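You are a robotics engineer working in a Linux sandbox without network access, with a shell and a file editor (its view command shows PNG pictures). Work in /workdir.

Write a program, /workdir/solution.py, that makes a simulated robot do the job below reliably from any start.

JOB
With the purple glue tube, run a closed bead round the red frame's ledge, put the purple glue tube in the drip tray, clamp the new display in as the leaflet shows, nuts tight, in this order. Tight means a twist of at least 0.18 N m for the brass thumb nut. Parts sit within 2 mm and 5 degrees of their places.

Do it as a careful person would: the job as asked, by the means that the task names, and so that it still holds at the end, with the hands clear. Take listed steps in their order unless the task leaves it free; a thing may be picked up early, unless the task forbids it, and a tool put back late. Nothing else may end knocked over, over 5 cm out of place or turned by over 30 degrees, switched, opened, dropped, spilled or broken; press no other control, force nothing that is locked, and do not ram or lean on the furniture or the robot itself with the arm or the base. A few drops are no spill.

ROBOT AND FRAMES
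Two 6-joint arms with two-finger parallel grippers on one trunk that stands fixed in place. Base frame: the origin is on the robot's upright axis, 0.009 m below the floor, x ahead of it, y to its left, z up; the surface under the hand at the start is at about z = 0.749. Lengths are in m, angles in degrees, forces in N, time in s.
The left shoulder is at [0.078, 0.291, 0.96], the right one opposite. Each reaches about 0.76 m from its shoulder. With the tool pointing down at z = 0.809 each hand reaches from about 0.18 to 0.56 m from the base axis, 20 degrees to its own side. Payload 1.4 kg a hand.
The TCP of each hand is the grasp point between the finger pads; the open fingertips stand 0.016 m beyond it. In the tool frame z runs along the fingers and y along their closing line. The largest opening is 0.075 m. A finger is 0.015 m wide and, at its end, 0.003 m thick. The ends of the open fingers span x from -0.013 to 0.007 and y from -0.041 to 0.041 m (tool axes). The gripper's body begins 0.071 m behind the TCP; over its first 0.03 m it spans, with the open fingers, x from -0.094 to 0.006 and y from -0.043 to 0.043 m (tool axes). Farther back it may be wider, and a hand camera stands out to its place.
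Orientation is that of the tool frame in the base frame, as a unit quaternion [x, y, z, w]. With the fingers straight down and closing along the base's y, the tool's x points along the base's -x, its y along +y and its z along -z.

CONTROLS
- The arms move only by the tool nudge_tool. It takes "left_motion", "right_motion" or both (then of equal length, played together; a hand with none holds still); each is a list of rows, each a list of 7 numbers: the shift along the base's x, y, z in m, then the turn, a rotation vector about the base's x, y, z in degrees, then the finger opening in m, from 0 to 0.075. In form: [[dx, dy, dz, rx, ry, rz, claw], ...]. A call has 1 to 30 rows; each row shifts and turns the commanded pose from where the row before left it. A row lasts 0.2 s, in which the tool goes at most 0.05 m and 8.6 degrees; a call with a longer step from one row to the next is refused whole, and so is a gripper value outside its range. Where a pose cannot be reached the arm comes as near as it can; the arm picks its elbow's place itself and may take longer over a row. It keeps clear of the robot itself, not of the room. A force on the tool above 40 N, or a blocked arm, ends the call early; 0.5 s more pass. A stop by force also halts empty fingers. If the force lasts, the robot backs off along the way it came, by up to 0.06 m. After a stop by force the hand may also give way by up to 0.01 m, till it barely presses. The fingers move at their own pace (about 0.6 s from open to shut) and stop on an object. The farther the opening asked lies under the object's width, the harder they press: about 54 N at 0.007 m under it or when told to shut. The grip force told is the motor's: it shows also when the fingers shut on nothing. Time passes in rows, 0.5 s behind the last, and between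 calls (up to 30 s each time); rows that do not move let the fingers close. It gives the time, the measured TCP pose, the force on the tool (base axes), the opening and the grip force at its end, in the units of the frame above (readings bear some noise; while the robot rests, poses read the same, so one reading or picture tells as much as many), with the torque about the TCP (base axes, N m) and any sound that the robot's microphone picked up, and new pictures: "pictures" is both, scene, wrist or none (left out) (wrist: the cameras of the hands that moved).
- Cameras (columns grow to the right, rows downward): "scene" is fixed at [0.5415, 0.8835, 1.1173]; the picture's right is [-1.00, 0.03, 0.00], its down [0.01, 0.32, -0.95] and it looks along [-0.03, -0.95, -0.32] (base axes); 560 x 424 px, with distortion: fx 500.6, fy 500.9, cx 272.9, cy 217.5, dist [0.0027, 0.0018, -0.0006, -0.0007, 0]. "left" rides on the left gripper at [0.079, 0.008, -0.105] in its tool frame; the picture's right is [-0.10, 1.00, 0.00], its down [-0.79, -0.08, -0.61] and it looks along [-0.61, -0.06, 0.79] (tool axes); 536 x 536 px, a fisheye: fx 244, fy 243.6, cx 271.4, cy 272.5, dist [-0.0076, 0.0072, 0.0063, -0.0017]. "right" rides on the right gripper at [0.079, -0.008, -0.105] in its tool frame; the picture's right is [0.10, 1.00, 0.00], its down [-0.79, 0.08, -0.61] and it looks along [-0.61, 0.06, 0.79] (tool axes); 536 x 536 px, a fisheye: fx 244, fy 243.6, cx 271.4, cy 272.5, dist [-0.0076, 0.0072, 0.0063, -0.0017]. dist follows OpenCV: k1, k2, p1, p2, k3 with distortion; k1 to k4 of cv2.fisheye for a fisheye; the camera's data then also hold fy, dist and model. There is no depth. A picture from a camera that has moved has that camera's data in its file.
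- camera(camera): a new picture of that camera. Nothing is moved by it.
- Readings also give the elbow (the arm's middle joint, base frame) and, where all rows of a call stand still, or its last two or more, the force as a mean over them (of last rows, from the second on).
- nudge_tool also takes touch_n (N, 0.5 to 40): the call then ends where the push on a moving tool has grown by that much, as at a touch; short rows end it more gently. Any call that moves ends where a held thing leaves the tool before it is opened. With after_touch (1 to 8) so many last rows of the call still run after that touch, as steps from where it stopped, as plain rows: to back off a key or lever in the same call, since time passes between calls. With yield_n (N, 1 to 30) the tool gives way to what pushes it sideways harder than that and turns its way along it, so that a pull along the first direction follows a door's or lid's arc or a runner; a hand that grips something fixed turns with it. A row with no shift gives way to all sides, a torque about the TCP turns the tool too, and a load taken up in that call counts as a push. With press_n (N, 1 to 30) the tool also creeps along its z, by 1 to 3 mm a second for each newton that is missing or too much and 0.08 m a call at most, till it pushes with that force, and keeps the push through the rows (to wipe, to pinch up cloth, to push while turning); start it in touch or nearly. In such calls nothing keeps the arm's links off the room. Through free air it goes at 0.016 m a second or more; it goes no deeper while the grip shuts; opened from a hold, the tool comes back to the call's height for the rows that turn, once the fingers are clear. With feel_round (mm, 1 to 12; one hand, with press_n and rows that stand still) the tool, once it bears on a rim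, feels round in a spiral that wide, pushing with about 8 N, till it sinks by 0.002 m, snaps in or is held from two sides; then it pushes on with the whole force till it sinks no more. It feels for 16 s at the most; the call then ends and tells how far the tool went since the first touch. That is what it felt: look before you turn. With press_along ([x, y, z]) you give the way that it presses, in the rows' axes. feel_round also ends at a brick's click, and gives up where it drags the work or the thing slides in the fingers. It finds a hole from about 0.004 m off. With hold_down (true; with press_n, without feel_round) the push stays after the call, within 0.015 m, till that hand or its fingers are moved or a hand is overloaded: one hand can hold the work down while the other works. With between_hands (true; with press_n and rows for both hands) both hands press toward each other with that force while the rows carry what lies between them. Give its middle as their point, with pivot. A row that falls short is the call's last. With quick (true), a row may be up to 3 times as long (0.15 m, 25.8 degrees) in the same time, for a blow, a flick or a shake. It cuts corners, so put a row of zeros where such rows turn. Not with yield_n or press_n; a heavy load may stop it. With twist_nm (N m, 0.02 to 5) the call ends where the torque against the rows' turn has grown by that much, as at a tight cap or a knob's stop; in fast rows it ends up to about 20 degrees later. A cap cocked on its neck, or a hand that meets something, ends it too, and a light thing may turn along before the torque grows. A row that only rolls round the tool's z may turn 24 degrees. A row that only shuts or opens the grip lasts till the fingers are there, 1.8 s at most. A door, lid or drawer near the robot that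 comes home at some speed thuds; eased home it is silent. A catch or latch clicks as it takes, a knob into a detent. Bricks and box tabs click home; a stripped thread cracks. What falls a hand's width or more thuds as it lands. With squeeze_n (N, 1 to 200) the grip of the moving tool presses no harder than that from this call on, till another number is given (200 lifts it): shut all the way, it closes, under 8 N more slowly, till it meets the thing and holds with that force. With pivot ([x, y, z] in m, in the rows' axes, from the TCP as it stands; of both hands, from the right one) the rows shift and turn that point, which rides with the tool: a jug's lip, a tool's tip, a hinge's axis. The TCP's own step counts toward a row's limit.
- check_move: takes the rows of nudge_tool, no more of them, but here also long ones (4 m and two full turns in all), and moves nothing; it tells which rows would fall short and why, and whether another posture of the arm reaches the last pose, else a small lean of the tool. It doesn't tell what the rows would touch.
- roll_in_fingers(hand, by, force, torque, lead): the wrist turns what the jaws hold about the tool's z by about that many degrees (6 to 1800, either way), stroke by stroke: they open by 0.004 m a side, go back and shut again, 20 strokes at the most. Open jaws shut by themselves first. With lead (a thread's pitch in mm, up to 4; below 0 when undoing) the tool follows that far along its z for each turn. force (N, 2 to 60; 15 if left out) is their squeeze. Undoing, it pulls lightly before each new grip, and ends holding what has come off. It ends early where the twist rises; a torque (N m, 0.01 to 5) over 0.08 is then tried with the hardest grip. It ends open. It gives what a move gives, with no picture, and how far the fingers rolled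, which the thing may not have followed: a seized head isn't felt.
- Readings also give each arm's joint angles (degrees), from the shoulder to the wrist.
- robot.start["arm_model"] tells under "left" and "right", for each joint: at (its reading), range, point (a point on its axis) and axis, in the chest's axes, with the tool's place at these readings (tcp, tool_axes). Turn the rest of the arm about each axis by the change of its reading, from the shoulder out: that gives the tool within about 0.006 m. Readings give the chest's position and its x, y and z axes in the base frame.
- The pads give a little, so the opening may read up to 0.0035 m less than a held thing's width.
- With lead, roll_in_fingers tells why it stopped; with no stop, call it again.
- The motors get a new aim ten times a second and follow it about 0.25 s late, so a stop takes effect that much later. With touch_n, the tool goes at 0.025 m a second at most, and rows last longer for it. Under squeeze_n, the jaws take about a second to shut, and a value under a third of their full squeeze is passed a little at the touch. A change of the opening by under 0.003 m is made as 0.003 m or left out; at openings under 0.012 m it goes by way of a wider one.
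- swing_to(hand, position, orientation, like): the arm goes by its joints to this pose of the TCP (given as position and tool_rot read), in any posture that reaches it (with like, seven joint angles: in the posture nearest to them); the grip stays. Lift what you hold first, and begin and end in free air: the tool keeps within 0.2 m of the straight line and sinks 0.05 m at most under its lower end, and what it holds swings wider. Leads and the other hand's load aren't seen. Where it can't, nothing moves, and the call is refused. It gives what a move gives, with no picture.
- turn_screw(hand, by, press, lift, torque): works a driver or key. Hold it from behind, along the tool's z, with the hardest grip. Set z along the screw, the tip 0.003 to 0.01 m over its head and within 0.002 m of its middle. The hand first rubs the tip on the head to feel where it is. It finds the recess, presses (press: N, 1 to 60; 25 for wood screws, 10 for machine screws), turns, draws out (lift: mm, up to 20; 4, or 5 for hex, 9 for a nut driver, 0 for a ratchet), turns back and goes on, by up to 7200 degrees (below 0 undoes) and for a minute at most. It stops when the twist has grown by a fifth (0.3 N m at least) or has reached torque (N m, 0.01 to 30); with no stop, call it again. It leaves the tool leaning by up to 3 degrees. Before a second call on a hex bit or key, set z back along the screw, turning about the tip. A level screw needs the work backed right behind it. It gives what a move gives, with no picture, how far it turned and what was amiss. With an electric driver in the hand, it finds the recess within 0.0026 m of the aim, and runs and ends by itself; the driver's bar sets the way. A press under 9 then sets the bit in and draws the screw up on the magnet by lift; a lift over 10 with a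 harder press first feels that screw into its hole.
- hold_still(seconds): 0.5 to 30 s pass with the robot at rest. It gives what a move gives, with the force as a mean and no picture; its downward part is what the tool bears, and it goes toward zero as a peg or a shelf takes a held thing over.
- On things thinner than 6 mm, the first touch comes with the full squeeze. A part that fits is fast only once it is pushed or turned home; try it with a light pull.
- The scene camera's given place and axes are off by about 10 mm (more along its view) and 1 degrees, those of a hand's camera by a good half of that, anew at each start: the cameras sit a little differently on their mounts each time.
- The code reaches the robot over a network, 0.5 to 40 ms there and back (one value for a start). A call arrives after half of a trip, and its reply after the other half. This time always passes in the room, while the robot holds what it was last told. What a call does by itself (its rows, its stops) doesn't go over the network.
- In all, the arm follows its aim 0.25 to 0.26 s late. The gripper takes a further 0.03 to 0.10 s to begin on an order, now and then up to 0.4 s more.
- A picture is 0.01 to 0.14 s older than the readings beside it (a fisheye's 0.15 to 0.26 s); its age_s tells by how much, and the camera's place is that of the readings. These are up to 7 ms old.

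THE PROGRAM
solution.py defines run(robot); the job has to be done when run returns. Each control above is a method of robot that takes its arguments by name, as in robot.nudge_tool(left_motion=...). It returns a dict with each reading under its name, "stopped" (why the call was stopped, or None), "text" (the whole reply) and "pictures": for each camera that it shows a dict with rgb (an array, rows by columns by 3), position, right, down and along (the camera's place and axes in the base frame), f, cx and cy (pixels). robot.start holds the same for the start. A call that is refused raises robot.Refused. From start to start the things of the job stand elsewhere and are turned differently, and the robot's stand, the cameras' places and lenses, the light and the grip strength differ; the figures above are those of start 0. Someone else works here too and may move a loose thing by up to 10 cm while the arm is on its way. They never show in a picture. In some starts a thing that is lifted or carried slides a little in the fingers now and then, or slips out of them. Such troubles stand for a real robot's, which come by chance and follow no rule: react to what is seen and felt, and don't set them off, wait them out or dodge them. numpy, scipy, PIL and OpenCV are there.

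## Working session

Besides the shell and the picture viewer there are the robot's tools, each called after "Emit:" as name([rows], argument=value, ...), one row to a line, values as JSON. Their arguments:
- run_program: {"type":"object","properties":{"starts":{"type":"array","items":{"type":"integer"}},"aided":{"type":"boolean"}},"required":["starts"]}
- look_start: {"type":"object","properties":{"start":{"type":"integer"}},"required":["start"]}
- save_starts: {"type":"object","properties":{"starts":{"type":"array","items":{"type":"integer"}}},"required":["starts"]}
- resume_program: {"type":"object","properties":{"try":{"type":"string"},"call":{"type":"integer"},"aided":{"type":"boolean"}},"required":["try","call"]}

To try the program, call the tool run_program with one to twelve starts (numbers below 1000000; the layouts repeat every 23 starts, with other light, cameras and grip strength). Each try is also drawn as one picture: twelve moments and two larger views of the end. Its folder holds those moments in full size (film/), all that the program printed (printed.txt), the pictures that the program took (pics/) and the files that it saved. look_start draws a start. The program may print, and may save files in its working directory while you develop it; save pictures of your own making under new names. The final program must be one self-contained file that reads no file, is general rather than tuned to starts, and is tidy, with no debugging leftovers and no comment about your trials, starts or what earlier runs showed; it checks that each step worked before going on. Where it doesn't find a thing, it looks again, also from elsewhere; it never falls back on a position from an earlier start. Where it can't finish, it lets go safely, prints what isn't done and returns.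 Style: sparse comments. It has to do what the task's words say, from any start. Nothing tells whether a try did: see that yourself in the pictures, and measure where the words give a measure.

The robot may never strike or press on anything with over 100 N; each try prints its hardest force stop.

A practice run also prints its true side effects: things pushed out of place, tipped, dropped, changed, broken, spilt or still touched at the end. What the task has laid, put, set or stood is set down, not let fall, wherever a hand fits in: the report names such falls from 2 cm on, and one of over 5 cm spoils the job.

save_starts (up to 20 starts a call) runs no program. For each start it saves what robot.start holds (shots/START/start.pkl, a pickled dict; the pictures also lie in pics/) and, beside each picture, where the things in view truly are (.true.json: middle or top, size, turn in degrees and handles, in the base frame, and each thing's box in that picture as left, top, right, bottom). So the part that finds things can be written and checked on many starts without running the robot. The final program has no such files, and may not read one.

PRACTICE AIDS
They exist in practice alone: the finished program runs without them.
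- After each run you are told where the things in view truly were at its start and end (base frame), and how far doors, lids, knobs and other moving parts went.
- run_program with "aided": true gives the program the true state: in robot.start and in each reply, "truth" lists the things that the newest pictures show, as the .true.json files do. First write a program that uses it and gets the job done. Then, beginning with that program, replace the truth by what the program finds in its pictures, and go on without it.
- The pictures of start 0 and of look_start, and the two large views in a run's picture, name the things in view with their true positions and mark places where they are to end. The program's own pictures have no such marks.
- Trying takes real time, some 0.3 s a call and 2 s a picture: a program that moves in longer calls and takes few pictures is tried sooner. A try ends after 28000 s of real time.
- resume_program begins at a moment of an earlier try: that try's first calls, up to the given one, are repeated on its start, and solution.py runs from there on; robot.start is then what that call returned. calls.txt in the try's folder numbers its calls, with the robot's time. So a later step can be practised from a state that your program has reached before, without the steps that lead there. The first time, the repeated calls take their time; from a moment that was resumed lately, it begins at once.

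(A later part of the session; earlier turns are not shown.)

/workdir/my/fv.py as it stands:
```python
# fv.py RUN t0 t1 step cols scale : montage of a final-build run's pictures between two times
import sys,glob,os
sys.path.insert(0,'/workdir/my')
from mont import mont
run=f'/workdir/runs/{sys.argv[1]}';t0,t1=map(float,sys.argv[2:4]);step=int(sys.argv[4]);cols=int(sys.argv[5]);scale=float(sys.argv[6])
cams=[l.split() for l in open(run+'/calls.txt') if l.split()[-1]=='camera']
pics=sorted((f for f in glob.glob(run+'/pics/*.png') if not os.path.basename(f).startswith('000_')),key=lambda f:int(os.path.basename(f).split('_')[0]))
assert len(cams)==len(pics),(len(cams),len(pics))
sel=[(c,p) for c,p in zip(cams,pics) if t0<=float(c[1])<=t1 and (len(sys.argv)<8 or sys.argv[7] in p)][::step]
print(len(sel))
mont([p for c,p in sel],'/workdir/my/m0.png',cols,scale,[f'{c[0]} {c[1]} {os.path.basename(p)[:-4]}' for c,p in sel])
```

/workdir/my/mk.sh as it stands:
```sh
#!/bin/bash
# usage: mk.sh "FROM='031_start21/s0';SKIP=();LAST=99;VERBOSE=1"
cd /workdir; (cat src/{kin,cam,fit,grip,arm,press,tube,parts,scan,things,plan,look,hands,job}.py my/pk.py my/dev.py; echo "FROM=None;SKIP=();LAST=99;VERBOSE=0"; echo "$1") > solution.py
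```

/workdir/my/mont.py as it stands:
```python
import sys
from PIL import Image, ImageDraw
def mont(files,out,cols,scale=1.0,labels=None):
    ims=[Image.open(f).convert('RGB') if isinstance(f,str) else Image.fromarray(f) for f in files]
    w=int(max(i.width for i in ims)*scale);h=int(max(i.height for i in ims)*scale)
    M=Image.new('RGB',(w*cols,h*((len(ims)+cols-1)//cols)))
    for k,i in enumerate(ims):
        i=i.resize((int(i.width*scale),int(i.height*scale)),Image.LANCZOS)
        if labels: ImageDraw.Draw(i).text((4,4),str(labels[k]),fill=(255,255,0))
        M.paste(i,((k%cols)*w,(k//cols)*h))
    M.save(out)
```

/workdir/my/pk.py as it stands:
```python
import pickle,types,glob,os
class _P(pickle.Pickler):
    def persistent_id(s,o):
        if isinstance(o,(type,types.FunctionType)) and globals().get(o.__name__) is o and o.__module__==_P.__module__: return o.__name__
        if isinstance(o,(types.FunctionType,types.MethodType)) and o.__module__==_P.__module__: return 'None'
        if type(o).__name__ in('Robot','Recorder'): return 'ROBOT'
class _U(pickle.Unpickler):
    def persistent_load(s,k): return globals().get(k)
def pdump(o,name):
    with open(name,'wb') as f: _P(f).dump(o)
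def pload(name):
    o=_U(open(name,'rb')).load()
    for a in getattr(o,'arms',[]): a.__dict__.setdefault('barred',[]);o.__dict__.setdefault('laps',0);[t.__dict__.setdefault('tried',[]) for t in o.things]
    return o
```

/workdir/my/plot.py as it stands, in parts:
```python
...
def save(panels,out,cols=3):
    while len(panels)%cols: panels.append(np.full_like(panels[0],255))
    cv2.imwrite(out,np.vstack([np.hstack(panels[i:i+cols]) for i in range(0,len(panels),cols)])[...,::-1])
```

```bash
cd /workdir && python my/fp.py 061_start183 .389,.098,.758,180 $(ls runs/061_start183/pics | grep png | sort -n | awk -F_ '$1>1135 && $1<1293 {print $1}'); sed -n 1205,1240p runs/061_start183/calls.txt | tr '\n' ';'
```

```text
1146 235 214 pad 75 [-7.9  1.4 -1.1] plate 145 [ 3.  -2.4 14.3  1.   0.1  1.3]
1148 214 293 pad 95 [0.2 0.7 0.6] plate 85 [-0.7 -1.7 14.2 -0.7  1.6 -1.3]
1151 249 338 pad 84 [4.3 2.  0.1] plate 127 [-2.3 -2.9 14.6 -0.8 -4.   0.8]
1153 201 300 pad 92 [ 0.8 -0.   0.5] plate 91 [-0.1 -1.7 13.8 -1.7  1.1 -1.3]
1157 173 220 pad 116 [ 3.8 -0.1  0.1] plate 75 [-1.3 -0.4 15.5 -2.1  1.5 -0.7]
1159 281 356 pad 146 [2.3 2.5 0.6] plate 139 [-0.6  1.  12.9  1.7  2.1  2. ]
1166 0 0 pad 0 [0. 0. 0.] plate 0 [ 0.   0.  15.5  0.   0.   0. ]
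1171 259 254 pad 72 [-9.3 18.6  2.5] plate 150 [-2.4  7.7 11.2  0.3 -1.6 -4.5]
1174 244 275 pad 67 [-6.3 14.8  0.7] plate 159 [-4.5  7.  11.9  2.2  0.2  0.2]
1192 224 281 pad 108 [ 3.4 -1.8  0.1] plate 115 [ 0.7 -0.3 15.6 -1.2 -1.8 -0.7]
1195 244 210 pad 81 [-0.6 -1.2 -0.3] plate 125 [ 0.2 -0.5 16.7 -1.4  0.9 -0.4]
1198 220 305 pad 79 [ 3.5 -2.5 -0.1] plate 111 [ 2.5 -2.4 13.6 -2.4  0.7 -1.4]
1200 214 215 pad 89 [-1.1 -0.8  0.8] plate 117 [-3.7 -0.2 13.7 -0.3 -0.7  1. ]
1206 208 291 pad 85 [ 8.9 -3.4 -0.6] plate 103 [ 1.2 -2.7 13.  -1.9  1.9 -1.7]
1208 253 324 pad 107 [ 0.3 -0.1  0.5] plate 152 [-2.9 -0.  16.4 -2.1 -3.   0.2]
1218 171 129 pad 56 [ 3.2 -0.5 -1.6] plate 158 [ 5.8 -3.3 10.9 -1.9 -2.4 -2. ]
1220 251 306 pad 100 [ 0.4 -0.1  0.4] plate 144 [-3.1  0.1 16.5 -4.1  0.3  0.3]
1227 181 135 pad 46 [-9.8 -3.3 -0.6] plate 132 [ 3.1  0.5 13.6  1.4 -0.9  1. ]
1229 299 264 pad 66 [-1.1 -0.9  0.5] plate 245 [ 0.4 -0.  16.8 -1.1  0.4 -0.1]
1241 241 274 pad 109 [ 0.4 -0.6  0.6] plate 217 [ 1.   0.7 18.3 -0.3 -0.1 -0.3]
1243 259 288 pad 71 [-0.2 -0.4  0.2] plate 231 [ 1.   0.8 16.  -0.5  0.1 -0.1]
1254 198 232 pad 94 [-0.4  8.2  0.2] plate 218 [ 1.1 -1.9 18.8  0.   0.2  0.4]
1256 257 333 pad 88 [ 0.4 -0.3  0.1] plate 191 [-2.7 -1.  20.7 -0.8  0.1 -0.1]
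1265 227 243 pad 67 [-10.7  -1.7  -5. ] plate 213 [ 7.5  0.1 15.2  1.7 -5.8  2.1]
1269 273 275 pad 50 [-8.5 -2.8 -4.7] plate 235 [ 0.8  0.3 17.9 -0.4 -1.3 -0.1]
1276 196 141 pad 40 [-5.9  0.8 -4.3] plate 136 [-0.2 -0.4 15.7  0.4 -0.4  0.1]
1278 309 301 pad 56 [-8.9 -2.4 -4.1] plate 192 [-2.3  0.  17.9 -1.5 -0.3  0.1]
1290 350 299 pad 121 [-8.2 -3.3 -3.7] plate 207 [ 0.8  0.2 15.6 -0.4 -0.   0.1]
1292 350 376 pad 68 [-6.9 -0.8 -4.1] plate 217 [ 0.3  0.6 15.5 -0.   0.3 -0.1]
1205 1382.8 s nudge_tool;1206 1383.8 s hold_still;1207 1383.8 s camera;1208 1385.3 s hold_still;1209 1386.3 s hold_still;1210 1386.3 s camera;1211 1389.9 s nudge_tool;1212 1391.2 s nudge_tool;1213 1392.5 s nudge_tool;1214 1393.9 s nudge_tool;1215 1395.2 s nudge_tool;1216 1396.2 s hold_still;1217 1396.2 s camera;1218 1397.7 s hold_still;1219 1397.7 s camera;1220 1400.3 s nudge_tool;1221 1401.6 s nudge_tool;1222 1402.9 s nudge_tool;1223 1404.2 s nudge_tool;1224 1405.6 s nudge_tool;1225 1406.9 s nudge_tool;1226 1408.2 s nudge_tool;1227 1409.6 s nudge_tool;1228 1410.9 s nudge_tool;1229 1412.2 s nudge_tool;1230 1413.3 s hold_still;1231 1413.3 s camera;1232 1414.8 s hold_still;1233 1414.8 s camera;1234 1418.4 s nudge_tool;1235 1420.6 s nudge_tool;1236 1421.5 s nudge_tool;1237 1422.5 s hold_still;1238 1422.5 s camera;1239 1424.0 s hold_still;1240 1425.0 s hold_still;
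```

```bash
cd /workdir && sed -n 1183,1211p runs/061_start183/calls.txt | tr '\n' ';'; python - <<'E'
from PIL import Image
d='runs/061_start183/pics/'
def crop(n,box): return Image.open(d+n+'.png').crop(box).resize((520,520),Image.LANCZOS)
ims=[crop(n+'_left',(270,20,490,240)) for n in ('1241','1254','1265')]+[crop(n+'_right',(100,20,450,370)) for n in ('1243','1256','1269')]
M=Image.new('RGB',(1560,1040))
for k,i in enumerate(ims): M.paste(i,(k%3*520,k//3*520))
M.save('my/m0.png')
E
```

```text
(no output)
```

View /workdir/my/m0.png

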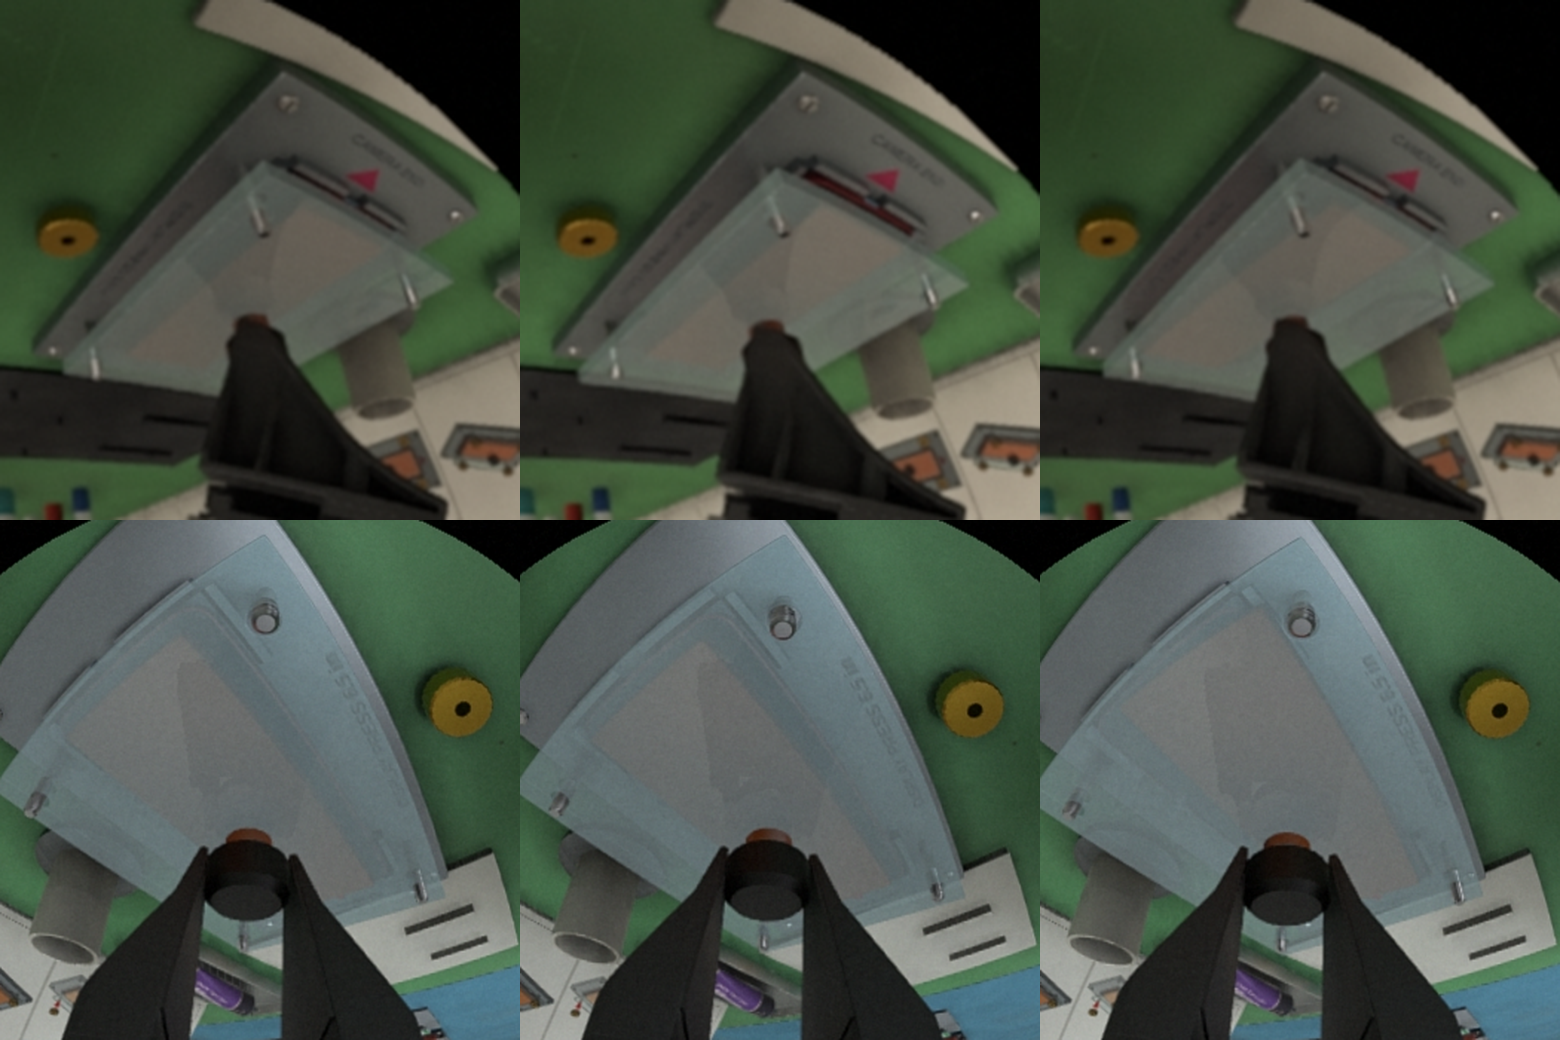

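```bash
cd /workdir && cat my/ed.py
my/mk.sh "LAST=0"
```

```text
def sub(f,*pairs):
    p=f'/workdir/src/{f}.py' if '/' not in f else '/workdir/'+f;s=open(p).read()
    for a,b in zip(pairs[::2],pairs[1::2]):
        assert s.count(a)==1,(f,s.count(a),a)
        s=s.replace(a,b)
    open(p,'w').write(s)
def put(f,start,end,new):
    p=f'/workdir/src/{f}.py' if '/' not in f else '/workdir/'+f;s=open(p).read();assert s.count(start)==1,(s.count(start),start);a=s.index(start);b=s.index(end,a+1) if end else len(s)
    open(p,'w').write(s[:a]+new+s[b:])
```

Emit:
run_program(starts=[179], aided=true)

```text
start 179: the program ran to its end; ended at 90 s after 58 calls; force stops 0; side effects: none; picture: runs/062_start179/film.png
truly, at the start (base frame, m): purple glue tube middle [0.626, -0.12, 0.824], turned -45.0 degrees; red frame middle [0.48, -0.039, 0.75], turned 174.0 degrees; drip top [0.668, 0.141, 0.739], turned -93.0 degrees; new display middle [0.423, 0.176, 0.748], turned 177.0 degrees; rubber press pad middle [0.528, 0.17, 0.752], turned -93.0 degrees; clear press plate middle [0.586, -0.299, 0.763], turned 155.0 degrees; brass thumb nut middle [0.404, -0.026, 0.745], turned -98.0 degrees; brass thumb nut middle [0.393, -0.405, 0.742], turned -114.0 degrees; brass thumb nut middle [0.443, -0.184, 0.748], turned 100.0 degrees; brass thumb nut middle [0.351, -0.052, 0.742], turned -55.0 degrees; display rest middle [0.473, 0.173, 0.741], turned -93.0 degrees; clamp rest middle [0.47, -0.274, 0.741], turned -96.0 degrees; glue stand middle [0.626, -0.12, 0.766], turned -135.0 degrees; drip tray middle [0.668, 0.141, 0.744], turned -93.0 degrees
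truly, at the end (base frame, m): purple glue tube middle [0.626, -0.12, 0.824], turned -45.0 degrees; red frame middle [0.48, -0.039, 0.75], turned 174.0 degrees; drip top [0.668, 0.141, 0.739], turned -93.0 degrees; new display middle [0.423, 0.176, 0.748], turned 177.0 degrees; rubber press pad middle [0.528, 0.17, 0.752], turned -93.0 degrees; clear press plate middle [0.586, -0.299, 0.763], turned 155.0 degrees; brass thumb nut middle [0.404, -0.026, 0.745], turned -98.0 degrees; brass thumb nut middle [0.393, -0.405, 0.742], turned -114.0 degrees; brass thumb nut middle [0.443, -0.184, 0.748], turned 100.0 degrees; brass thumb nut middle [0.351, -0.052, 0.742], turned -55.0 degrees; cleaning caddy middle [0.334, -0.571, 0.752], turned -96.0 degrees; teal mister middle [0.461, -0.504, 0.789], turned -96.0 degrees; yellow lens brush middle [0.443, -0.583, 0.787], turned -96.0 degrees; orange squeegee middle [0.445, -0.659, 0.766], turned -76.0 degrees; blue swab tube middle [0.562, -0.5, 0.776], turned -96.0 degrees; clamp rest middle [0.47, -0.274, 0.741], turned -96.0 degrees
0:89.7 pics 18 cpu 24
```

```bash
cd /workdir && cut -c1-150 runs/062_start179/detail.txt; cat src/scan.py | grep -v '^$'; cat my/st.py; python my/fv.py 062_start179 0 100 1 6 0.5
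```

```text
[18] spot glue stand 435 0.55 True d [0. 0. 0. 0. 0. 0.] at [153.5 -66.  -10.3   0.   -0.1   7.1] col  
[18] spot glue tube 403 0.61 True d [0. 0. 0. 0. 0. 0.] at [154.1 -67.6   1.4  -0.5  -0.2 143.5] col  ERR [-0.  -2.3 -0.1]
[18] spot drip tray 432 0.62 True d [0. 0. 0. 0. 0. 0.] at [174.3 194.9 -16.9  -4.9  -0.   89.8] col  ERR [ 5.7 -3.2 -5.9]
[18] spot display 699 0.70 True d [0. 0. 0. 0. 0. 0.] at [-78.1 205.2  -2.    1.3   0.8   3.8] col [-7.  0.] ERR [ 1.1 -2.7 -2.5]
[18] spot rubber pad 618 0.57 True d [0. 0. 0. 0. 0. 0.] at [ 25.9 210.7   0.4   0.7  -0.3   3.3] col [70. 75.] ERR [ 0.  -2.3 -1.6]
[18] spot press plate 1217 0.74 True d [0. 0. 0. 0. 0. 0.] at [ 132.  -247.5   -1.3    3.6    5.2   71. ] col  ERR [ 1.2  0.  -1.2]
[18] spot thumb nut 388 0.80 True d [  0.    0.    0.   -6.2 -10.   -0.5] at [ -19.3 -148.9   -5.8   -5.6  -10.3    7.1] col [64. 74.] ERR [ 1.  -0.2 
[18] spot thumb nut 327 0.78 True d [0. 0. 0. 0. 0. 0.] at [-72.9   2.3 -11.5  -7.9 -23.9   7. ] col [64. 74.] ERR [ 1.2 -1.9 -4.2]
[18] spot thumb nut 338 0.71 True d [ 0.   0.   0.  -0.5 -5.3 -0. ] at [-126.6  -26.   -13.3   -0.2   -5.4    7.1] col [64. 74.] ERR [-0.3  0.4 -2.3]
[18] spot thumb nut 282 0.54 True d [ 0.   0.   0.  -7.6 -8.4 -0.6] at [ -45.4 -374.2  -11.2   -7.1   -8.9    7.1] col [64. 74.] ERR [ 1.7 -0.3 -0.3]
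[18] == step 0 finding the things True 89.7 cpu 24
# ----------------------------------------------------- searching the bench
CELL = 0.003
BENCH = np.stack(np.meshgrid(np.arange(0.14, 0.86, CELL), np.arange(-0.7, 0.64, CELL), [0.0], indexing="ij"), -1)[:, :, 0]
def around(point, reach):
    inside = abs(BENCH - np.clip(point, BENCH[0, 0], BENCH[-1, -1])) < reach
    return BENCH[np.ix_(inside[:, 0, 0], inside[0, :, 1])]
def sharpness(view, points):
    rays = view.pose[:3, 3] - points
    return np.maximum(rays[..., 2], 0.02) / norm(rays, axis=-1) ** 3
def slopes(views, points):
    """Colour gradient over a level grid, blended from all views."""
    total, weights = 0, 1e-3
    for view in views:
        uv = view.pixel(points)
        colour = view.sample(view.rgb, uv)
        weight = (cv2.erode(view.sees(uv).astype(np.uint8), None) * sharpness(view, points) ** 2).astype(np.float32)
        total += np.stack([cv2.Sobel(colour, -1, 0, 1), cv2.Sobel(colour, -1, 1, 0)]) * weight[..., None]
        weights += weight[..., None]
    return total / weights / 8
def scan(views, edges, ground, yaws, count):
    """The poses on a level grid where a model's edges show best."""
    edges = edges(Z) if callable(edges) else edges
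    edges = edges[edges["kind"] != RIDGE]
    edges = edges[::max(1, len(edges) // 70)]
    rows, cols, rim = *ground.shape[:2], 60
    @functools.cache
    def field(level):
        return slopes(views, ground + Z * level * 0.008)
    @functools.cache
    def response(level, tint, either, sector):
        down, right = field(level) if either else field(level) @ np.float32(tint)[:, None]
        c, s = math.cos(sector * np.pi / 12), math.sin(sector * np.pi / 12)
        across, along = down * c + right * s, norm(right * c - down * s, axis=2)
        across = norm(across, axis=2) if either else across[..., 0]
        return np.pad(cv2.dilate(np.maximum(across - along, 0) / (abs(across) + 1.5), None), rim)
    scores = np.zeros((len(yaws), rows, cols), np.float32)
    for score, yaw in zip(scores, yaws):
        for edge in shifted(edges, pose(axes=rot(Z * yaw))):
            i, j = np.round(edge["at"][:2] / CELL).astype(int) + rim
            sector = round(math.atan2(edge["out"][1], edge["out"][0]) * 12 / np.pi) % 24
            score += response(round(edge["at"][2] / 0.008), tuple(edge["tint"]), edge["kind"] == EITHER, sector)[i:i + rows, j:j + cols]
        score[:] = cv2.blur(score, (3, 3))
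    seeds = []
    for _ in range(count):
        k, i, j = np.unravel_index(scores.argmax(), scores.shape)
        seeds.append(pose(ground[i, j], rot(Z * yaws[k])))
        scan.last.append(scores[k, i, j] / len(edges))  #DEV
        scores[abs(wrap(yaws - yaws[k])) < rad(25), max(i - 5, 0):i + 6, max(j - 5, 0):j + 6] = 0
    return seeds
scan.last = []  #DEV
def nearest(views, T, size, count=6):
    """The views that show most of a thing at T, and largest."""
    points = apply(T, circle(size, 0.01, count=8))
    worth = [(view.sees(view.pixel(points)) * sharpness(view, points) ** 0.5).sum() for view in views]
    return [views[k] for k in np.argsort(worth)[:-count - 1:-1]]
def tones(views, points):
    """The logarithm of the points' colour in each view that shows them."""
    pixels = [view.pixel(points) for view in views]
    return np.ma.stack([np.ma.array(np.log(view.sample(view.rgb, uv) + 25), mask=np.dstack([~view.sees(uv)] * 3))
                        for view, uv in zip(views, pixels)])
def purpleness(views, points):
    """The share of the views in which each point looks purple."""
    colour = tones(views, points)
    return (colour[..., ::2].min(-1) - colour[..., 1] > 0.11).mean(0).filled(0)
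def purple_patches(views, points):
    """Poses of the purple patches of about the tube's size, with y along them."""
    purple = purpleness(views, points) > 0.55
    labels, count = ndimage.label(ndimage.binary_dilation(purple, iterations=4))
    for label in range(count):
        patch = points[purple & (labels == label + 1)]
        middle, size, turn = cv2.minAreaRect(patch[:, :2].astype(np.float32))
        if len(patch) > 15 and 0.045 < max(size) < 0.11:
            yield pose([*middle, patch[0, 2]], rot(Z * rad(turn + 90 * (size[0] > size[1]))))
class Ground:
    """Where the green mat lies bare, and where unknown things stand up from it."""
    GRID = BENCH[::3, ::3]
    def __init__(self, views, table):
        flat = tones(views, self.GRID + Z * table)
        cast = np.ma.median(flat - np.ma.median(flat, 0), (1, 2), keepdims=True)
        ground = np.ma.median(flat - cast, 0)
        mat = ndimage.binary_opening((ground[..., 1] - ground[..., ::2].max(2) > 0.08).filled(False))
        green = np.ma.median(ground[mat], 0)
        self.bare = ((ground - green).std(2) < 0.05).filled(False)
        self.dull = (ground.std(2) < 0.15).filled(False) & ~self.bare
        mat = cv2.fillConvexPoly(mat.astype(np.uint8), cv2.convexHull(np.argwhere(mat.T)), 1)
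        mat = ndimage.binary_erosion(mat, iterations=6, border_value=1)
        posts = []
        for height in (0.03, 0.045, 0.06):
            layer = tones(views, self.GRID + Z * (table + height)) - cast
            usual = np.ma.median(layer, 0)
            alike = (((layer - usual).std(3) < 0.09).mean(0) > 0.7) & (layer.count(0)[..., 0] >= 3)
            vivid = ((usual - green).std(2) > 0.11) & (usual.std(2) > 0.15)
            posts.append(self.GRID[mat & (alike & vivid).filled(False)] + Z * (table + height))
        self.posts = np.concatenate(posts)
        self.dull &= mat
    def cells(self, points):
        return tuple(np.clip(np.round((points - self.GRID[0, 0])[..., :2] / (3 * CELL)), 0, np.subtract(self.bare.shape, 1)).astype(int).T)
    def free(self, beside=None):
        """How far each cell is from anything but the mat, or the flat sheet under a given point."""
        sheets, _ = ndimage.label(self.dull)
        clear = self.bare if beside is None else self.bare | self.dull & (sheets == sheets[self.cells(beside)])
        return ndimage.distance_transform_edt(ndimage.binary_closing(clear)) * 3 * CELL
# st.py RUN side lastlog n : pulses before a stray
import sys; sys.path.insert(0,'my')
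from com import *
r=Run(sys.argv[1]);a=r.job.arms[sys.argv[2]=='right'];e=int(sys.argv[3]);L=a.log[e-int(sys.argv[4])-1:e];p=None
f=lambda v:' '.join('%5.2f'%x for x in deg(v)[:4])
for l in L:
    if isinstance(l[0],str): print('look',l[4]);p=l[1];continue
    if p is not None: print('want',f(l[4]) if len(l)>4 else len(l[0]),'| went',f(l[3]-p),'| lag',f(l[0][-1]-l[3]),*(['| mid',f(l[5][0]),'| kick',f(l[5][2])] if len(l)>4 else []),'F',np.round(l[2][a.side+'_contact_force']))
    p=l[3]
print(deg(p).round())
18
```

View /workdir/my/m0.png

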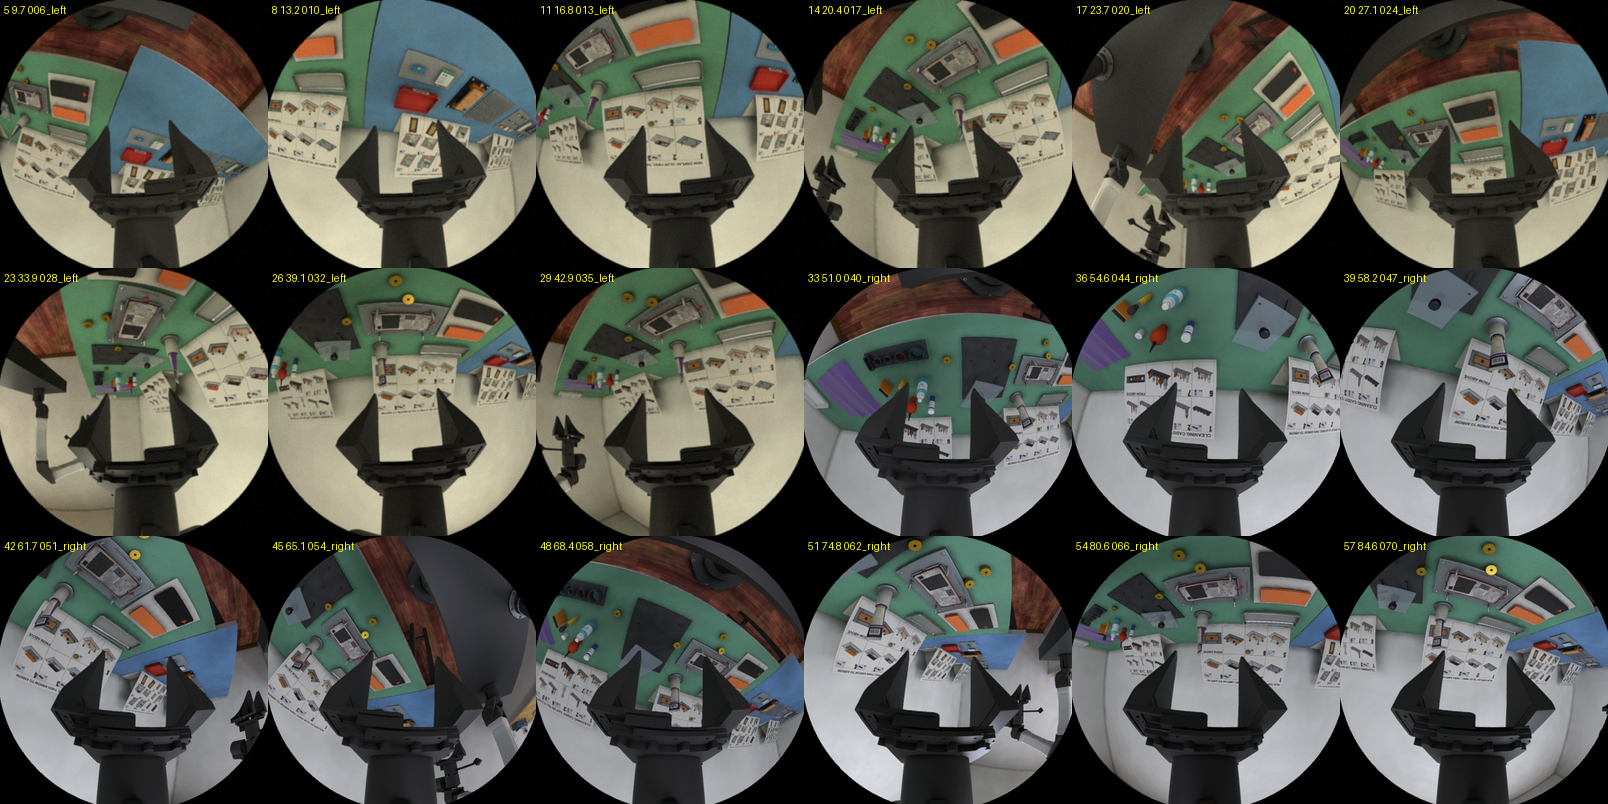

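```bash
cd /workdir && cat my/com.py; for n in "glue stand" "glue tube" "drip tray" "display" "rubber pad" "press plate"; do echo -n "$n: "; grep -h "^\[1[78]\] spot $n" runs/04[5-9]*/detail.txt runs/05*/detail.txt | sed "s/.*spot $n //" | awk '{print $2}' | sort -n | awk '{a[NR]=$1} END{print NR, a[1],a[2],a[3],a[5],a[int(NR/2)]}'; done; grep -h "spot drip tray" runs/04[5-9]*/detail.txt runs/05*/detail.txt | awk '$6<0.78' | cut -c1-140; echo; grep -h "refit drip tray" runs/04[5-9]*/detail.txt runs/05*/detail.txt | awk '$6<0.82' | sed -E 's/at \[[^]]*\]//' | cut -c1-140
```

```text
import pickle,sys
sys.path.insert(0,'/workdir/my')
from plot import *
from mont import mont
for f in ['kin','cam','fit','grip','arm','press','tube','parts','scan','things','plan','look','hands','job']: exec(open(f'/workdir/src/{f}.py').read())
exec(open('/workdir/my/pk.py').read())
np.set_printoptions(precision=2,suppress=True,linewidth=170)
def ortho(v,T,w,h,res,z=0,how=cv2.INTER_CUBIC):
    # T: object->camera ; columns = -y, rows = -x
    yy,xx=np.meshgrid(-np.arange(-w/2,w/2+res/2,res),-np.arange(-h/2,h/2+res/2,res))
    return np.clip(v.sample(v.rgb,v.project(apply(T,np.stack([xx,yy,xx*0+z],-1))),how),0,255)
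def load6(s):
    st,L=pickle.load(open(f'/workdir/runs/006_start{s}/log.pkl','rb'))
    V=[]
    for side in L:
        for l in L[side]:
            if l[0]=='view':
                v=View(l[2]['pictures'][side]);v.side=side;v.o=l[2];v.cmd=l[1];V.append(v)
    tr={t['name']:t for t in st['truth']}
    return st,V,tr
def draw(v,T,edges=None,m=None,s=3,box=None,gain=1.0,flip=True,pts=None):
    if edges is not None and m is None: m=Match(v,T,edges,2)
    if callable(edges): edges=edges(inv(T)[:3,3])
    uv=np.zeros((0,2))
    if edges is not None:
        eye=inv(T)[:3,3];facing=((eye-edges['at'])*edges['out']).sum(1)>0
        uv=v.project(apply(T,edges['at']-np.outer(edges['drop']*facing,Z)))
    uv2=v.project(apply(T,pts)) if pts is not None else np.zeros((0,2))
    if box is None: box=(0,0,v.rgb.shape[1],v.rgb.shape[0])
    elif np.isscalar(box):
        a=np.r_[uv,uv2];c=(a.min(0)+a.max(0))/2;x0,y0=np.clip(c-box/2,0,np.array(v.rgb.shape[1::-1])-box).astype(int);box=(x0,y0,x0+box,y0+box)
    x0,y0,x1,y1=box
    im=v.rgb*gain
    im=im+(v.usable==0)[...,None]*np.array([0,0,25],np.float32)
    im=cv2.resize(im[y0:y1,x0:x1],None,fx=s,fy=s,interpolation=cv2.INTER_CUBIC).clip(0,255).astype(np.uint8)
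    def dot(p,c,r=1): cv2.circle(im,tuple(int(a) for a in ((p-[x0,y0]+.5)*s-.5)*16),int(r*13),c,-1,cv2.LINE_AA,4)
    good=np.zeros(len(uv),bool)
    if m is not None and len(m.found)==len(uv): good[m.found]=abs(m.errors(T))<.9
    for p,g in zip(uv,good): dot(p,(0,255,255) if g else (255,0,255))
    for p in uv2: dot(p,(255,255,0),1.5)
    return im[::-1,::-1].copy() if flip and v.fisheye else im
def nominal(side):
    s=1 if side=='left' else -1
    A=np.array([[-.0977*s,.9952,0],[-.7872,-.0772*s,-.612],[-.609,-.0598*s,.791]]).T
    return pose((.0795,.0078*s,-.105),rot(rotvec(A)))
def toolpose(o,side): return pose(o[side+'_position'],Rotation.from_quat(o[side+'_tool_rot']).as_matrix())
def mounts(st): return {s:find_mount(View(st['pictures'][s]),s,toolpose(st,s),st[s+'_opening'])[0] for s in['left','right']}
def balance(v):
    c=np.median(v.rgb[455:490,255:290].reshape(-1,3),0);c=v.rgb[455:490,255:290].reshape(-1,3).mean(0)
    v.rgb=v.rgb*(c.mean()/c).astype(np.float32);return c
def loadrun(name,f='log.pkl'):
    st,d,r=pload(f'/workdir/runs/{name}/{f}')
    V={}
    for side in d:
        V[side]=[]
        for l in d[side]['log']:
            if isinstance(l[0],str):
                v=View(l[-1]['pictures'][side]);v.q,v.aim,v.tool,v.opening=l[1:5];v.H=d[side]['mount'];v.C=v.tool@v.H;v.truth=l[-1].get('truth');v.side=side
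                hide(v,inv(v.H),gripper_solids(v.opening));V[side].append(v)
    return st,d,r,V
def locate(v,press,edges=None,wide=True):
    f=max((Fit([(v,v.C)],PRESS_EDGES if edges is None else edges,press@pose(d),(20,20,20,5,5,5),(16,8,4,2),press) for d in [(0,0,0),(0,.015,0),(0,-.015,0),(.012,0,0),(-.012,0,0)][:5 if wide else 1]),key=lambda f:f.count)
    v.P=inv(f.pose)@v.C;v.fit=f
    return v.P
def side_ortho(v,T,w,z0,z1,res):
    # T object->camera; plane through the object's z axis facing the camera
    e=inv(T)[:3,3];u=unit(np.cross(Z,e))
    a,z=np.meshgrid(np.arange(-w/2,w/2+res/2,res),np.arange(z1,z0-res/2,-res))
    im=np.clip(v.sample(v.rgb,v.project(apply(T,a[...,None]*u+z[...,None]*Z)),cv2.INTER_CUBIC),0,255)
    return im
def grid(im,x0,y0,res,step=.005,sx=1,sy=-1):
    im=np.ascontiguousarray(im.clip(0,255).astype(np.uint8));h,w=im.shape[:2]
    for k in range(-200,200):
        x=int(round((k*step-x0)/res*sx));y=int(round((k*step-y0)/res*sy))
        if 0<=x<w: im[::6,x]=(0,255,255);cv2.putText(im,'%g'%round(k*step*1000),(x-6,h-4),0,.35,(255,255,0))
        if 0<=y<h: im[y,::6]=(0,255,255);cv2.putText(im,'%g'%round(k*step*1000),(0,y-2),0,.35,(255,255,0))
    return im
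from scipy.spatial import cKDTree
def curve(v,T,edges):
    eye=inv(T)[:3,3]
    if callable(edges): edges=edges(eye)
    facing=((eye-edges['at'])*edges['out']).sum(1)>0
    P=edges['at']-np.outer(edges['drop']*facing,Z);uv=v.project(apply(T,P))
    al=unit(v.project(apply(T,P+1e-4*edges['along']))-uv+1e-12);n=al[:,::-1]*[1,-1]
    n*=np.where((n*(v.project(apply(T,P+1e-4*edges['out']))-uv)).sum(1)<0,-1,1)[:,None]
    return uv,n
def tune(model,N,groups,spread,sig=1.0,rounds=3):
    # groups: list of [sights,pose]; model(P) with attribute access
    K=list(N);g0=np.array([N[k] for k in K],float);g=g0.copy();mk=lambda g:model(type('P',(),dict(zip(K,g))))
    sc=np.r_[np.array(spread[:3])*1e-3,rad(spread[3:])];pri=[G[1] for G in groups]
    for it in range(rounds):
        E=mk(g);Es=[mk(g+.05*d) for d in np.eye(len(g))];H=np.eye(len(g))/sig**2;b=(g-g0)/sig**2;al=[]
        for G,p0 in zip(groups,pri):
            f=Fit(G[0],E,G[1],spread,(3,2),p0);G[1]=f.pose
            def err(E,T):
                r=[]
                for v,m in zip(G[0],f.matches):
                    C=v.pose
                    if not len(m.pixels): continue
                    uv,n=curve(v,inv(C)@T,E);k=cKDTree(np.c_[uv,n*3]).query(np.c_[m.view.project(apply(inv(C)@f.pose,m.points)),m.normal*3])[1];r.append(((uv[k]-m.pixels)*n[k]).sum(1))
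                return np.concatenate(r)
            e=err(E,f.pose);w=np.concatenate([m.weight for m in f.matches])/(1+(e/.6)**2)**2/.5**2;al.append(e)
            Jg=np.stack([(err(x,f.pose)-e)/.05 for x in Es],1).clip(-6,6);Jp=np.stack([(err(E,f.pose@pose(d[:3]*sc[:3]*1e-3,rot(d[3:]*sc[3:]*1e-3)))-e)/1e-3 for d in np.eye(6)],1)
            A=np.linalg.inv(Jp.T@(Jp*w[:,None])+np.eye(6));B=Jg.T@(Jp*w[:,None])
            H+=Jg.T@(Jg*w[:,None])-B@A@B.T;b+=Jg.T@(w*e)
        g=g-np.linalg.solve(H,b);e=np.concatenate(al);print('tune',it,len(e),np.median(abs(e)))
    s=np.sqrt(np.diag(np.linalg.inv(H)));print(', '.join(f'{k}={x:.2f}' for k,x in zip(K,g)),'\n sig',s)
    return mk(g)
def cal6(s):
    import os
    st,V,tr=load6(s);fn=f'/tmp/cal6_{s}.pkl'
    f=tr['red frame'];press=pose(np.array(f['centre'])-[0,0,.004],rot(Z*rad(f['yaw']+180)))
    if os.path.exists(fn): H,Cs=pickle.load(open(fn,'rb'))
    else: H,Cs=mounts(st),None
    for v in V: v.H=H[v.side];hide(v,inv(v.H),gripper_solids(v.o[v.side+'_opening']))
    if Cs is None:
        for side in H:
            ch=Chain(side,st);off=np.zeros(6);seen=[];W=[v for v in V if v.side==side]
            for v in W:
                v.q=ch.joints(v.o);v.C=ch.forward(v.q+off)@v.H;locate(v,press,wide=len(seen)<4)
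                v.ok=v.fit.support>.6 and v.fit.count>150
                if v.ok:
                    seen.append((v.q,v.P@inv(v.H)))
                    off=least_squares(lambda x:np.r_[np.ravel([gap(ch.forward(q+x),press@T)/np.repeat([.001,rad(.25)],3) for q,T in seen]),x/rad(2)],off,loss='soft_l1').x
            for v in W: v.C=ch.forward(v.q+off)@v.H
            print(s,side,len(seen),deg(off))
        Cs=[v.C for v in V];pickle.dump((H,Cs),open(fn,'wb'))
    for v,C in zip(V,Cs): v.C=C
    return st,V,tr,press

def load30(s):
    st,d,r=pload(f'/workdir/runs/030_start{s}/log.pkl');V=[];tr={t['name']:t for t in st['truth']}
    ch={k:Chain(k,st) for k in d}
    for side,tag,q,op,p,t in r['data']:
        v=View(p);v.side,v.tag,v.q,v.H,v.chain=side,tag,q,d[side]['mount'],ch[side];hide(v,inv(v.H),gripper_solids(op));v.pose=v.chain.forward(q)@v.H;V.append(v)
        for x in t: tr[x['name']]=x
    nuts=[t for t in st['truth'] if 'nut' in t['name']]
    return V,tr,nuts,r['press']

class Fake: pass
def cal30(s):
    """calibrated views of run 030 in the true frame"""
    import os
    st,d,r=pload(f'/workdir/runs/030_start{s}/log.pkl');V,tr,nuts,press=load30(s);fn=f'/tmp/arms30_{s}.pkl'
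    if os.path.exists(fn): A=pload(fn)
    else:
        rb=Fake();rb.start=st;A={k:Arm(rb,k) for k in d}
        for v in V:
            f=max([Fit([v],PRESS_EDGES,T,(20,20,30,6,6,5),(12,6,3,2)) for T in scan([v],PRESS_EDGES,.752,rad(np.arange(-20,21,5)),2)],key=lambda f:f.count)
            if f.support>.8 and f.count>150: A[v.side].sightings.append(sighting(v,f,.0005,rad(.08)))
        for a in A.values(): a.calibrate(press);a.robot=None;a.reply=None;print(np.mean([a.misfit(x,press)**2 for x in a.sightings]).round(2),end=' ')
        pdump(A,fn)
    for v in V: v.pose=A[v.side].place(v.q)@v.H
    return V,tr,nuts,press,A
def mosaic(V,c,w,h,res,z,R=np.eye(3),p=2):
    yy,xx=np.meshgrid(-np.arange(-w/2,w/2+res/2,res),-np.arange(-h/2,h/2+res/2,res));P=np.stack([xx,yy,xx*0],-1)@R.T+[c[0],c[1],z];t=0;W=1e-9
    for v in V:
        uv=v.pixel(P);k=(v.sees(uv)*sharpness(v,P)**p)[...,None];t=t+v.sample(v.rgb,uv,cv2.INTER_CUBIC)*k;W=W+k
    return (t/W).clip(0,255).astype(np.uint8)
def show(im,name='m0'): cv2.imwrite(f'/workdir/my/{name}.png',np.ascontiguousarray(np.asarray(im).clip(0,255).astype(np.uint8)[...,::-1]))
class DEV:
    shots=0;tries=3
    say=staticmethod(lambda *a:None);tell=staticmethod(lambda *a:None)
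class Run:
    """a recorded try: job (end state or snapshot) and its pictures by shot number"""
    def __init__(s,name,snap='end'):
        import glob
        s.dir=glob.glob(f'/workdir/runs/{name}')[0];s.job=pload(f'{s.dir}/end.pkl');s.looks={}
        for a in s.job.arms:
            for l in a.log:
                if isinstance(l[0],str): s.looks[l[4]]=(a,l)
        s.files=sorted((f for f in glob.glob(s.dir+'/pics/*.png') if not os.path.basename(f).startswith('000_') and 'scene' not in f),key=lambda f:int(os.path.basename(f).split('_')[0]))
        s.first=max(s.looks)-len(s.files)+1
        if snap!='end': s.job=pload(f'{s.dir}/{snap}.pkl')
    def view(s,n,fresh=False):
        import json
        a,l=s.looks[n];f=s.files[n-s.first];d=json.load(open(f[:-3]+'json'));d['rgb']=cv2.imread(f)[...,::-1]
        v=View(d);v.q,v.arm,v.opening,v.truth,v.load=l[1],a,l[2],l[5],l[6]
        v.pose=l[7] if len(l)>7 else l[3]
        if fresh:
            loc=a.local;a.local=loc*0;v.pose=a.place(v.q)@a.mount;a.local=loc
        v.tool=v.pose@inv(a.mount)
        return v.without(v.tool,gripper_solids(l[2]))
    def true(s,name,n=None):
        out={}
        for k in ([n] if n else sorted(s.looks)):
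            for t in s.looks[k][1][5] or []:
                if name in t['name']: out[tuple(np.round(t['centre'],2))]=(apply(s.job.press.pose@inv(s.job.true),t['centre']),t)
        return list(out.values())
def crop(v,T,edges=None,box=100,s=3,pts=None,gain=1.):
    return draw(v,inv(v.pose)@T,edges,box=box,s=s,pts=pts if edges is not None or pts is not None else np.zeros((1,3)),gain=gain)
def tile(ims,cols):
    h=max(i.shape[0] for i in ims);w=max(i.shape[1] for i in ims);ims=[np.pad(i,((0,h-i.shape[0]),(0,w-i.shape[1]),(0,0))) for i in ims]
    ims+=[ims[0]*0]*(-len(ims)%cols);return np.vstack([np.hstack(ims[k:k+cols]) for k in range(0,len(ims),cols)])
glue stand: 49 0.37 0.37 0.38 0.41 0.48
glue tube: 50 0.50 0.53 0.55 0.56 0.65
drip tray: 50 0.63 0.64 0.64 0.68 0.82
display: 49 0.65 0.67 0.68 0.68 0.79
rubber pad: 50 0.49 0.50 0.50 0.54 0.61
press plate: 50 0.64 0.65 0.66 0.66 0.80
[18] spot drip tray 425 0.64 True d [0. 0. 0. 0. 0. 0.] at [178.  187.7 -14.9  -1.2  -3.1  88.9] col  ERR [ 7.2  0.9 -2.9]
[18] spot drip tray 510 0.77 True d [0. 0. 0. 0. 0. 0.] at [208.3 136.7 -11.4  -0.9  -1.   90.9] col  
[18] spot drip tray 448 0.71 True d [0. 0. 0. 0. 0. 0.] at [159.2 190.1 -10.6  -1.5  -1.9  92.4] col  
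[18] spot drip tray 501 0.76 True d [0. 0. 0. 0. 0. 0.] at [193.  157.1 -12.6  -0.8  -2.2  94.8] col  ERR [-0.7  1.3 -0.6]
[18] spot drip tray 432 0.68 True d [0. 0. 0. 0. 0. 0.] at [148.3 219.  -10.1  -0.9  -1.6 101.6] col  
[18] spot drip tray 406 0.64 True d [0. 0. 0. 0. 0. 0.] at [148.6 218.8 -10.3  -1.   -1.4 101.5] col  ERR [-0.8 -0.9  0.7]
[18] spot drip tray 518 0.75 True d [0. 0. 0. 0. 0. 0.] at [161.2 254.1 -13.6  -1.4  -2.8  94.3] col  ERR [ 4.4  1.  -2.6]
[18] spot drip tray 470 0.74 True d [0. 0. 0. 0. 0. 0.] at [166.2 186.4 -17.   -5.5   0.4  88.1] col  ERR [ 5.8 -3.7 -5. ]
[18] spot drip tray 456 0.75 True d [0. 0. 0. 0. 0. 0.] at [194.1 155.5 -13.6  -2.5  -1.3  93.8] col  ERR [ 0.3  0.  -1.6]
[18] spot drip tray 420 0.63 True d [0. 0. 0. 0. 0. 0.] at [169.5 190.3 -11.   -1.7  -1.9  90.3] col  ERR [-0.9  0.3  1. ]
[18] spot drip tray 462 0.66 True d [0. 0. 0. 0. 0. 0.] at [147.6 226.1 -13.8  -1.1  -1.3  82.8] col  ERR [ 1.7  1.4 -1.8]
[18] spot drip tray 449 0.69 True d [0. 0. 0. 0. 0. 0.] at [175.7 186.1 -13.5  -1.5  -2.7  88.4] col  ERR [ 4.9 -0.6 -1.5]
[18] spot drip tray 487 0.77 True d [0. 0. 0. 0. 0. 0.] at [208.6 133.5 -10.2  -0.7  -1.9  91.3] col  

[245] refit drip tray 65 0.78 True d [-4.5 -1.3 -0.6 -0.2  0.1 -1. ]  col  ERR [ 2.6 -0.2 -3.5]
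[223] refit drip tray 64 0.80 True d [-0.4 -1.4  1.   0.3  0.4 -0.3]  col  ERR [-1.4 -0.9  1. ]
[229] refit drip tray 67 0.81 True d [-0.3 -0.2 -0.6 -0.2  0.1 -0.9]  col  ERR [ 4.2  0.7 -3.2]
[267] refit drip tray 61 0.62 True d [-2.1  1.6 -1.1 -0.   0.1  1.4]  col  ERR [ 3.6 -2.3 -6.1]
```

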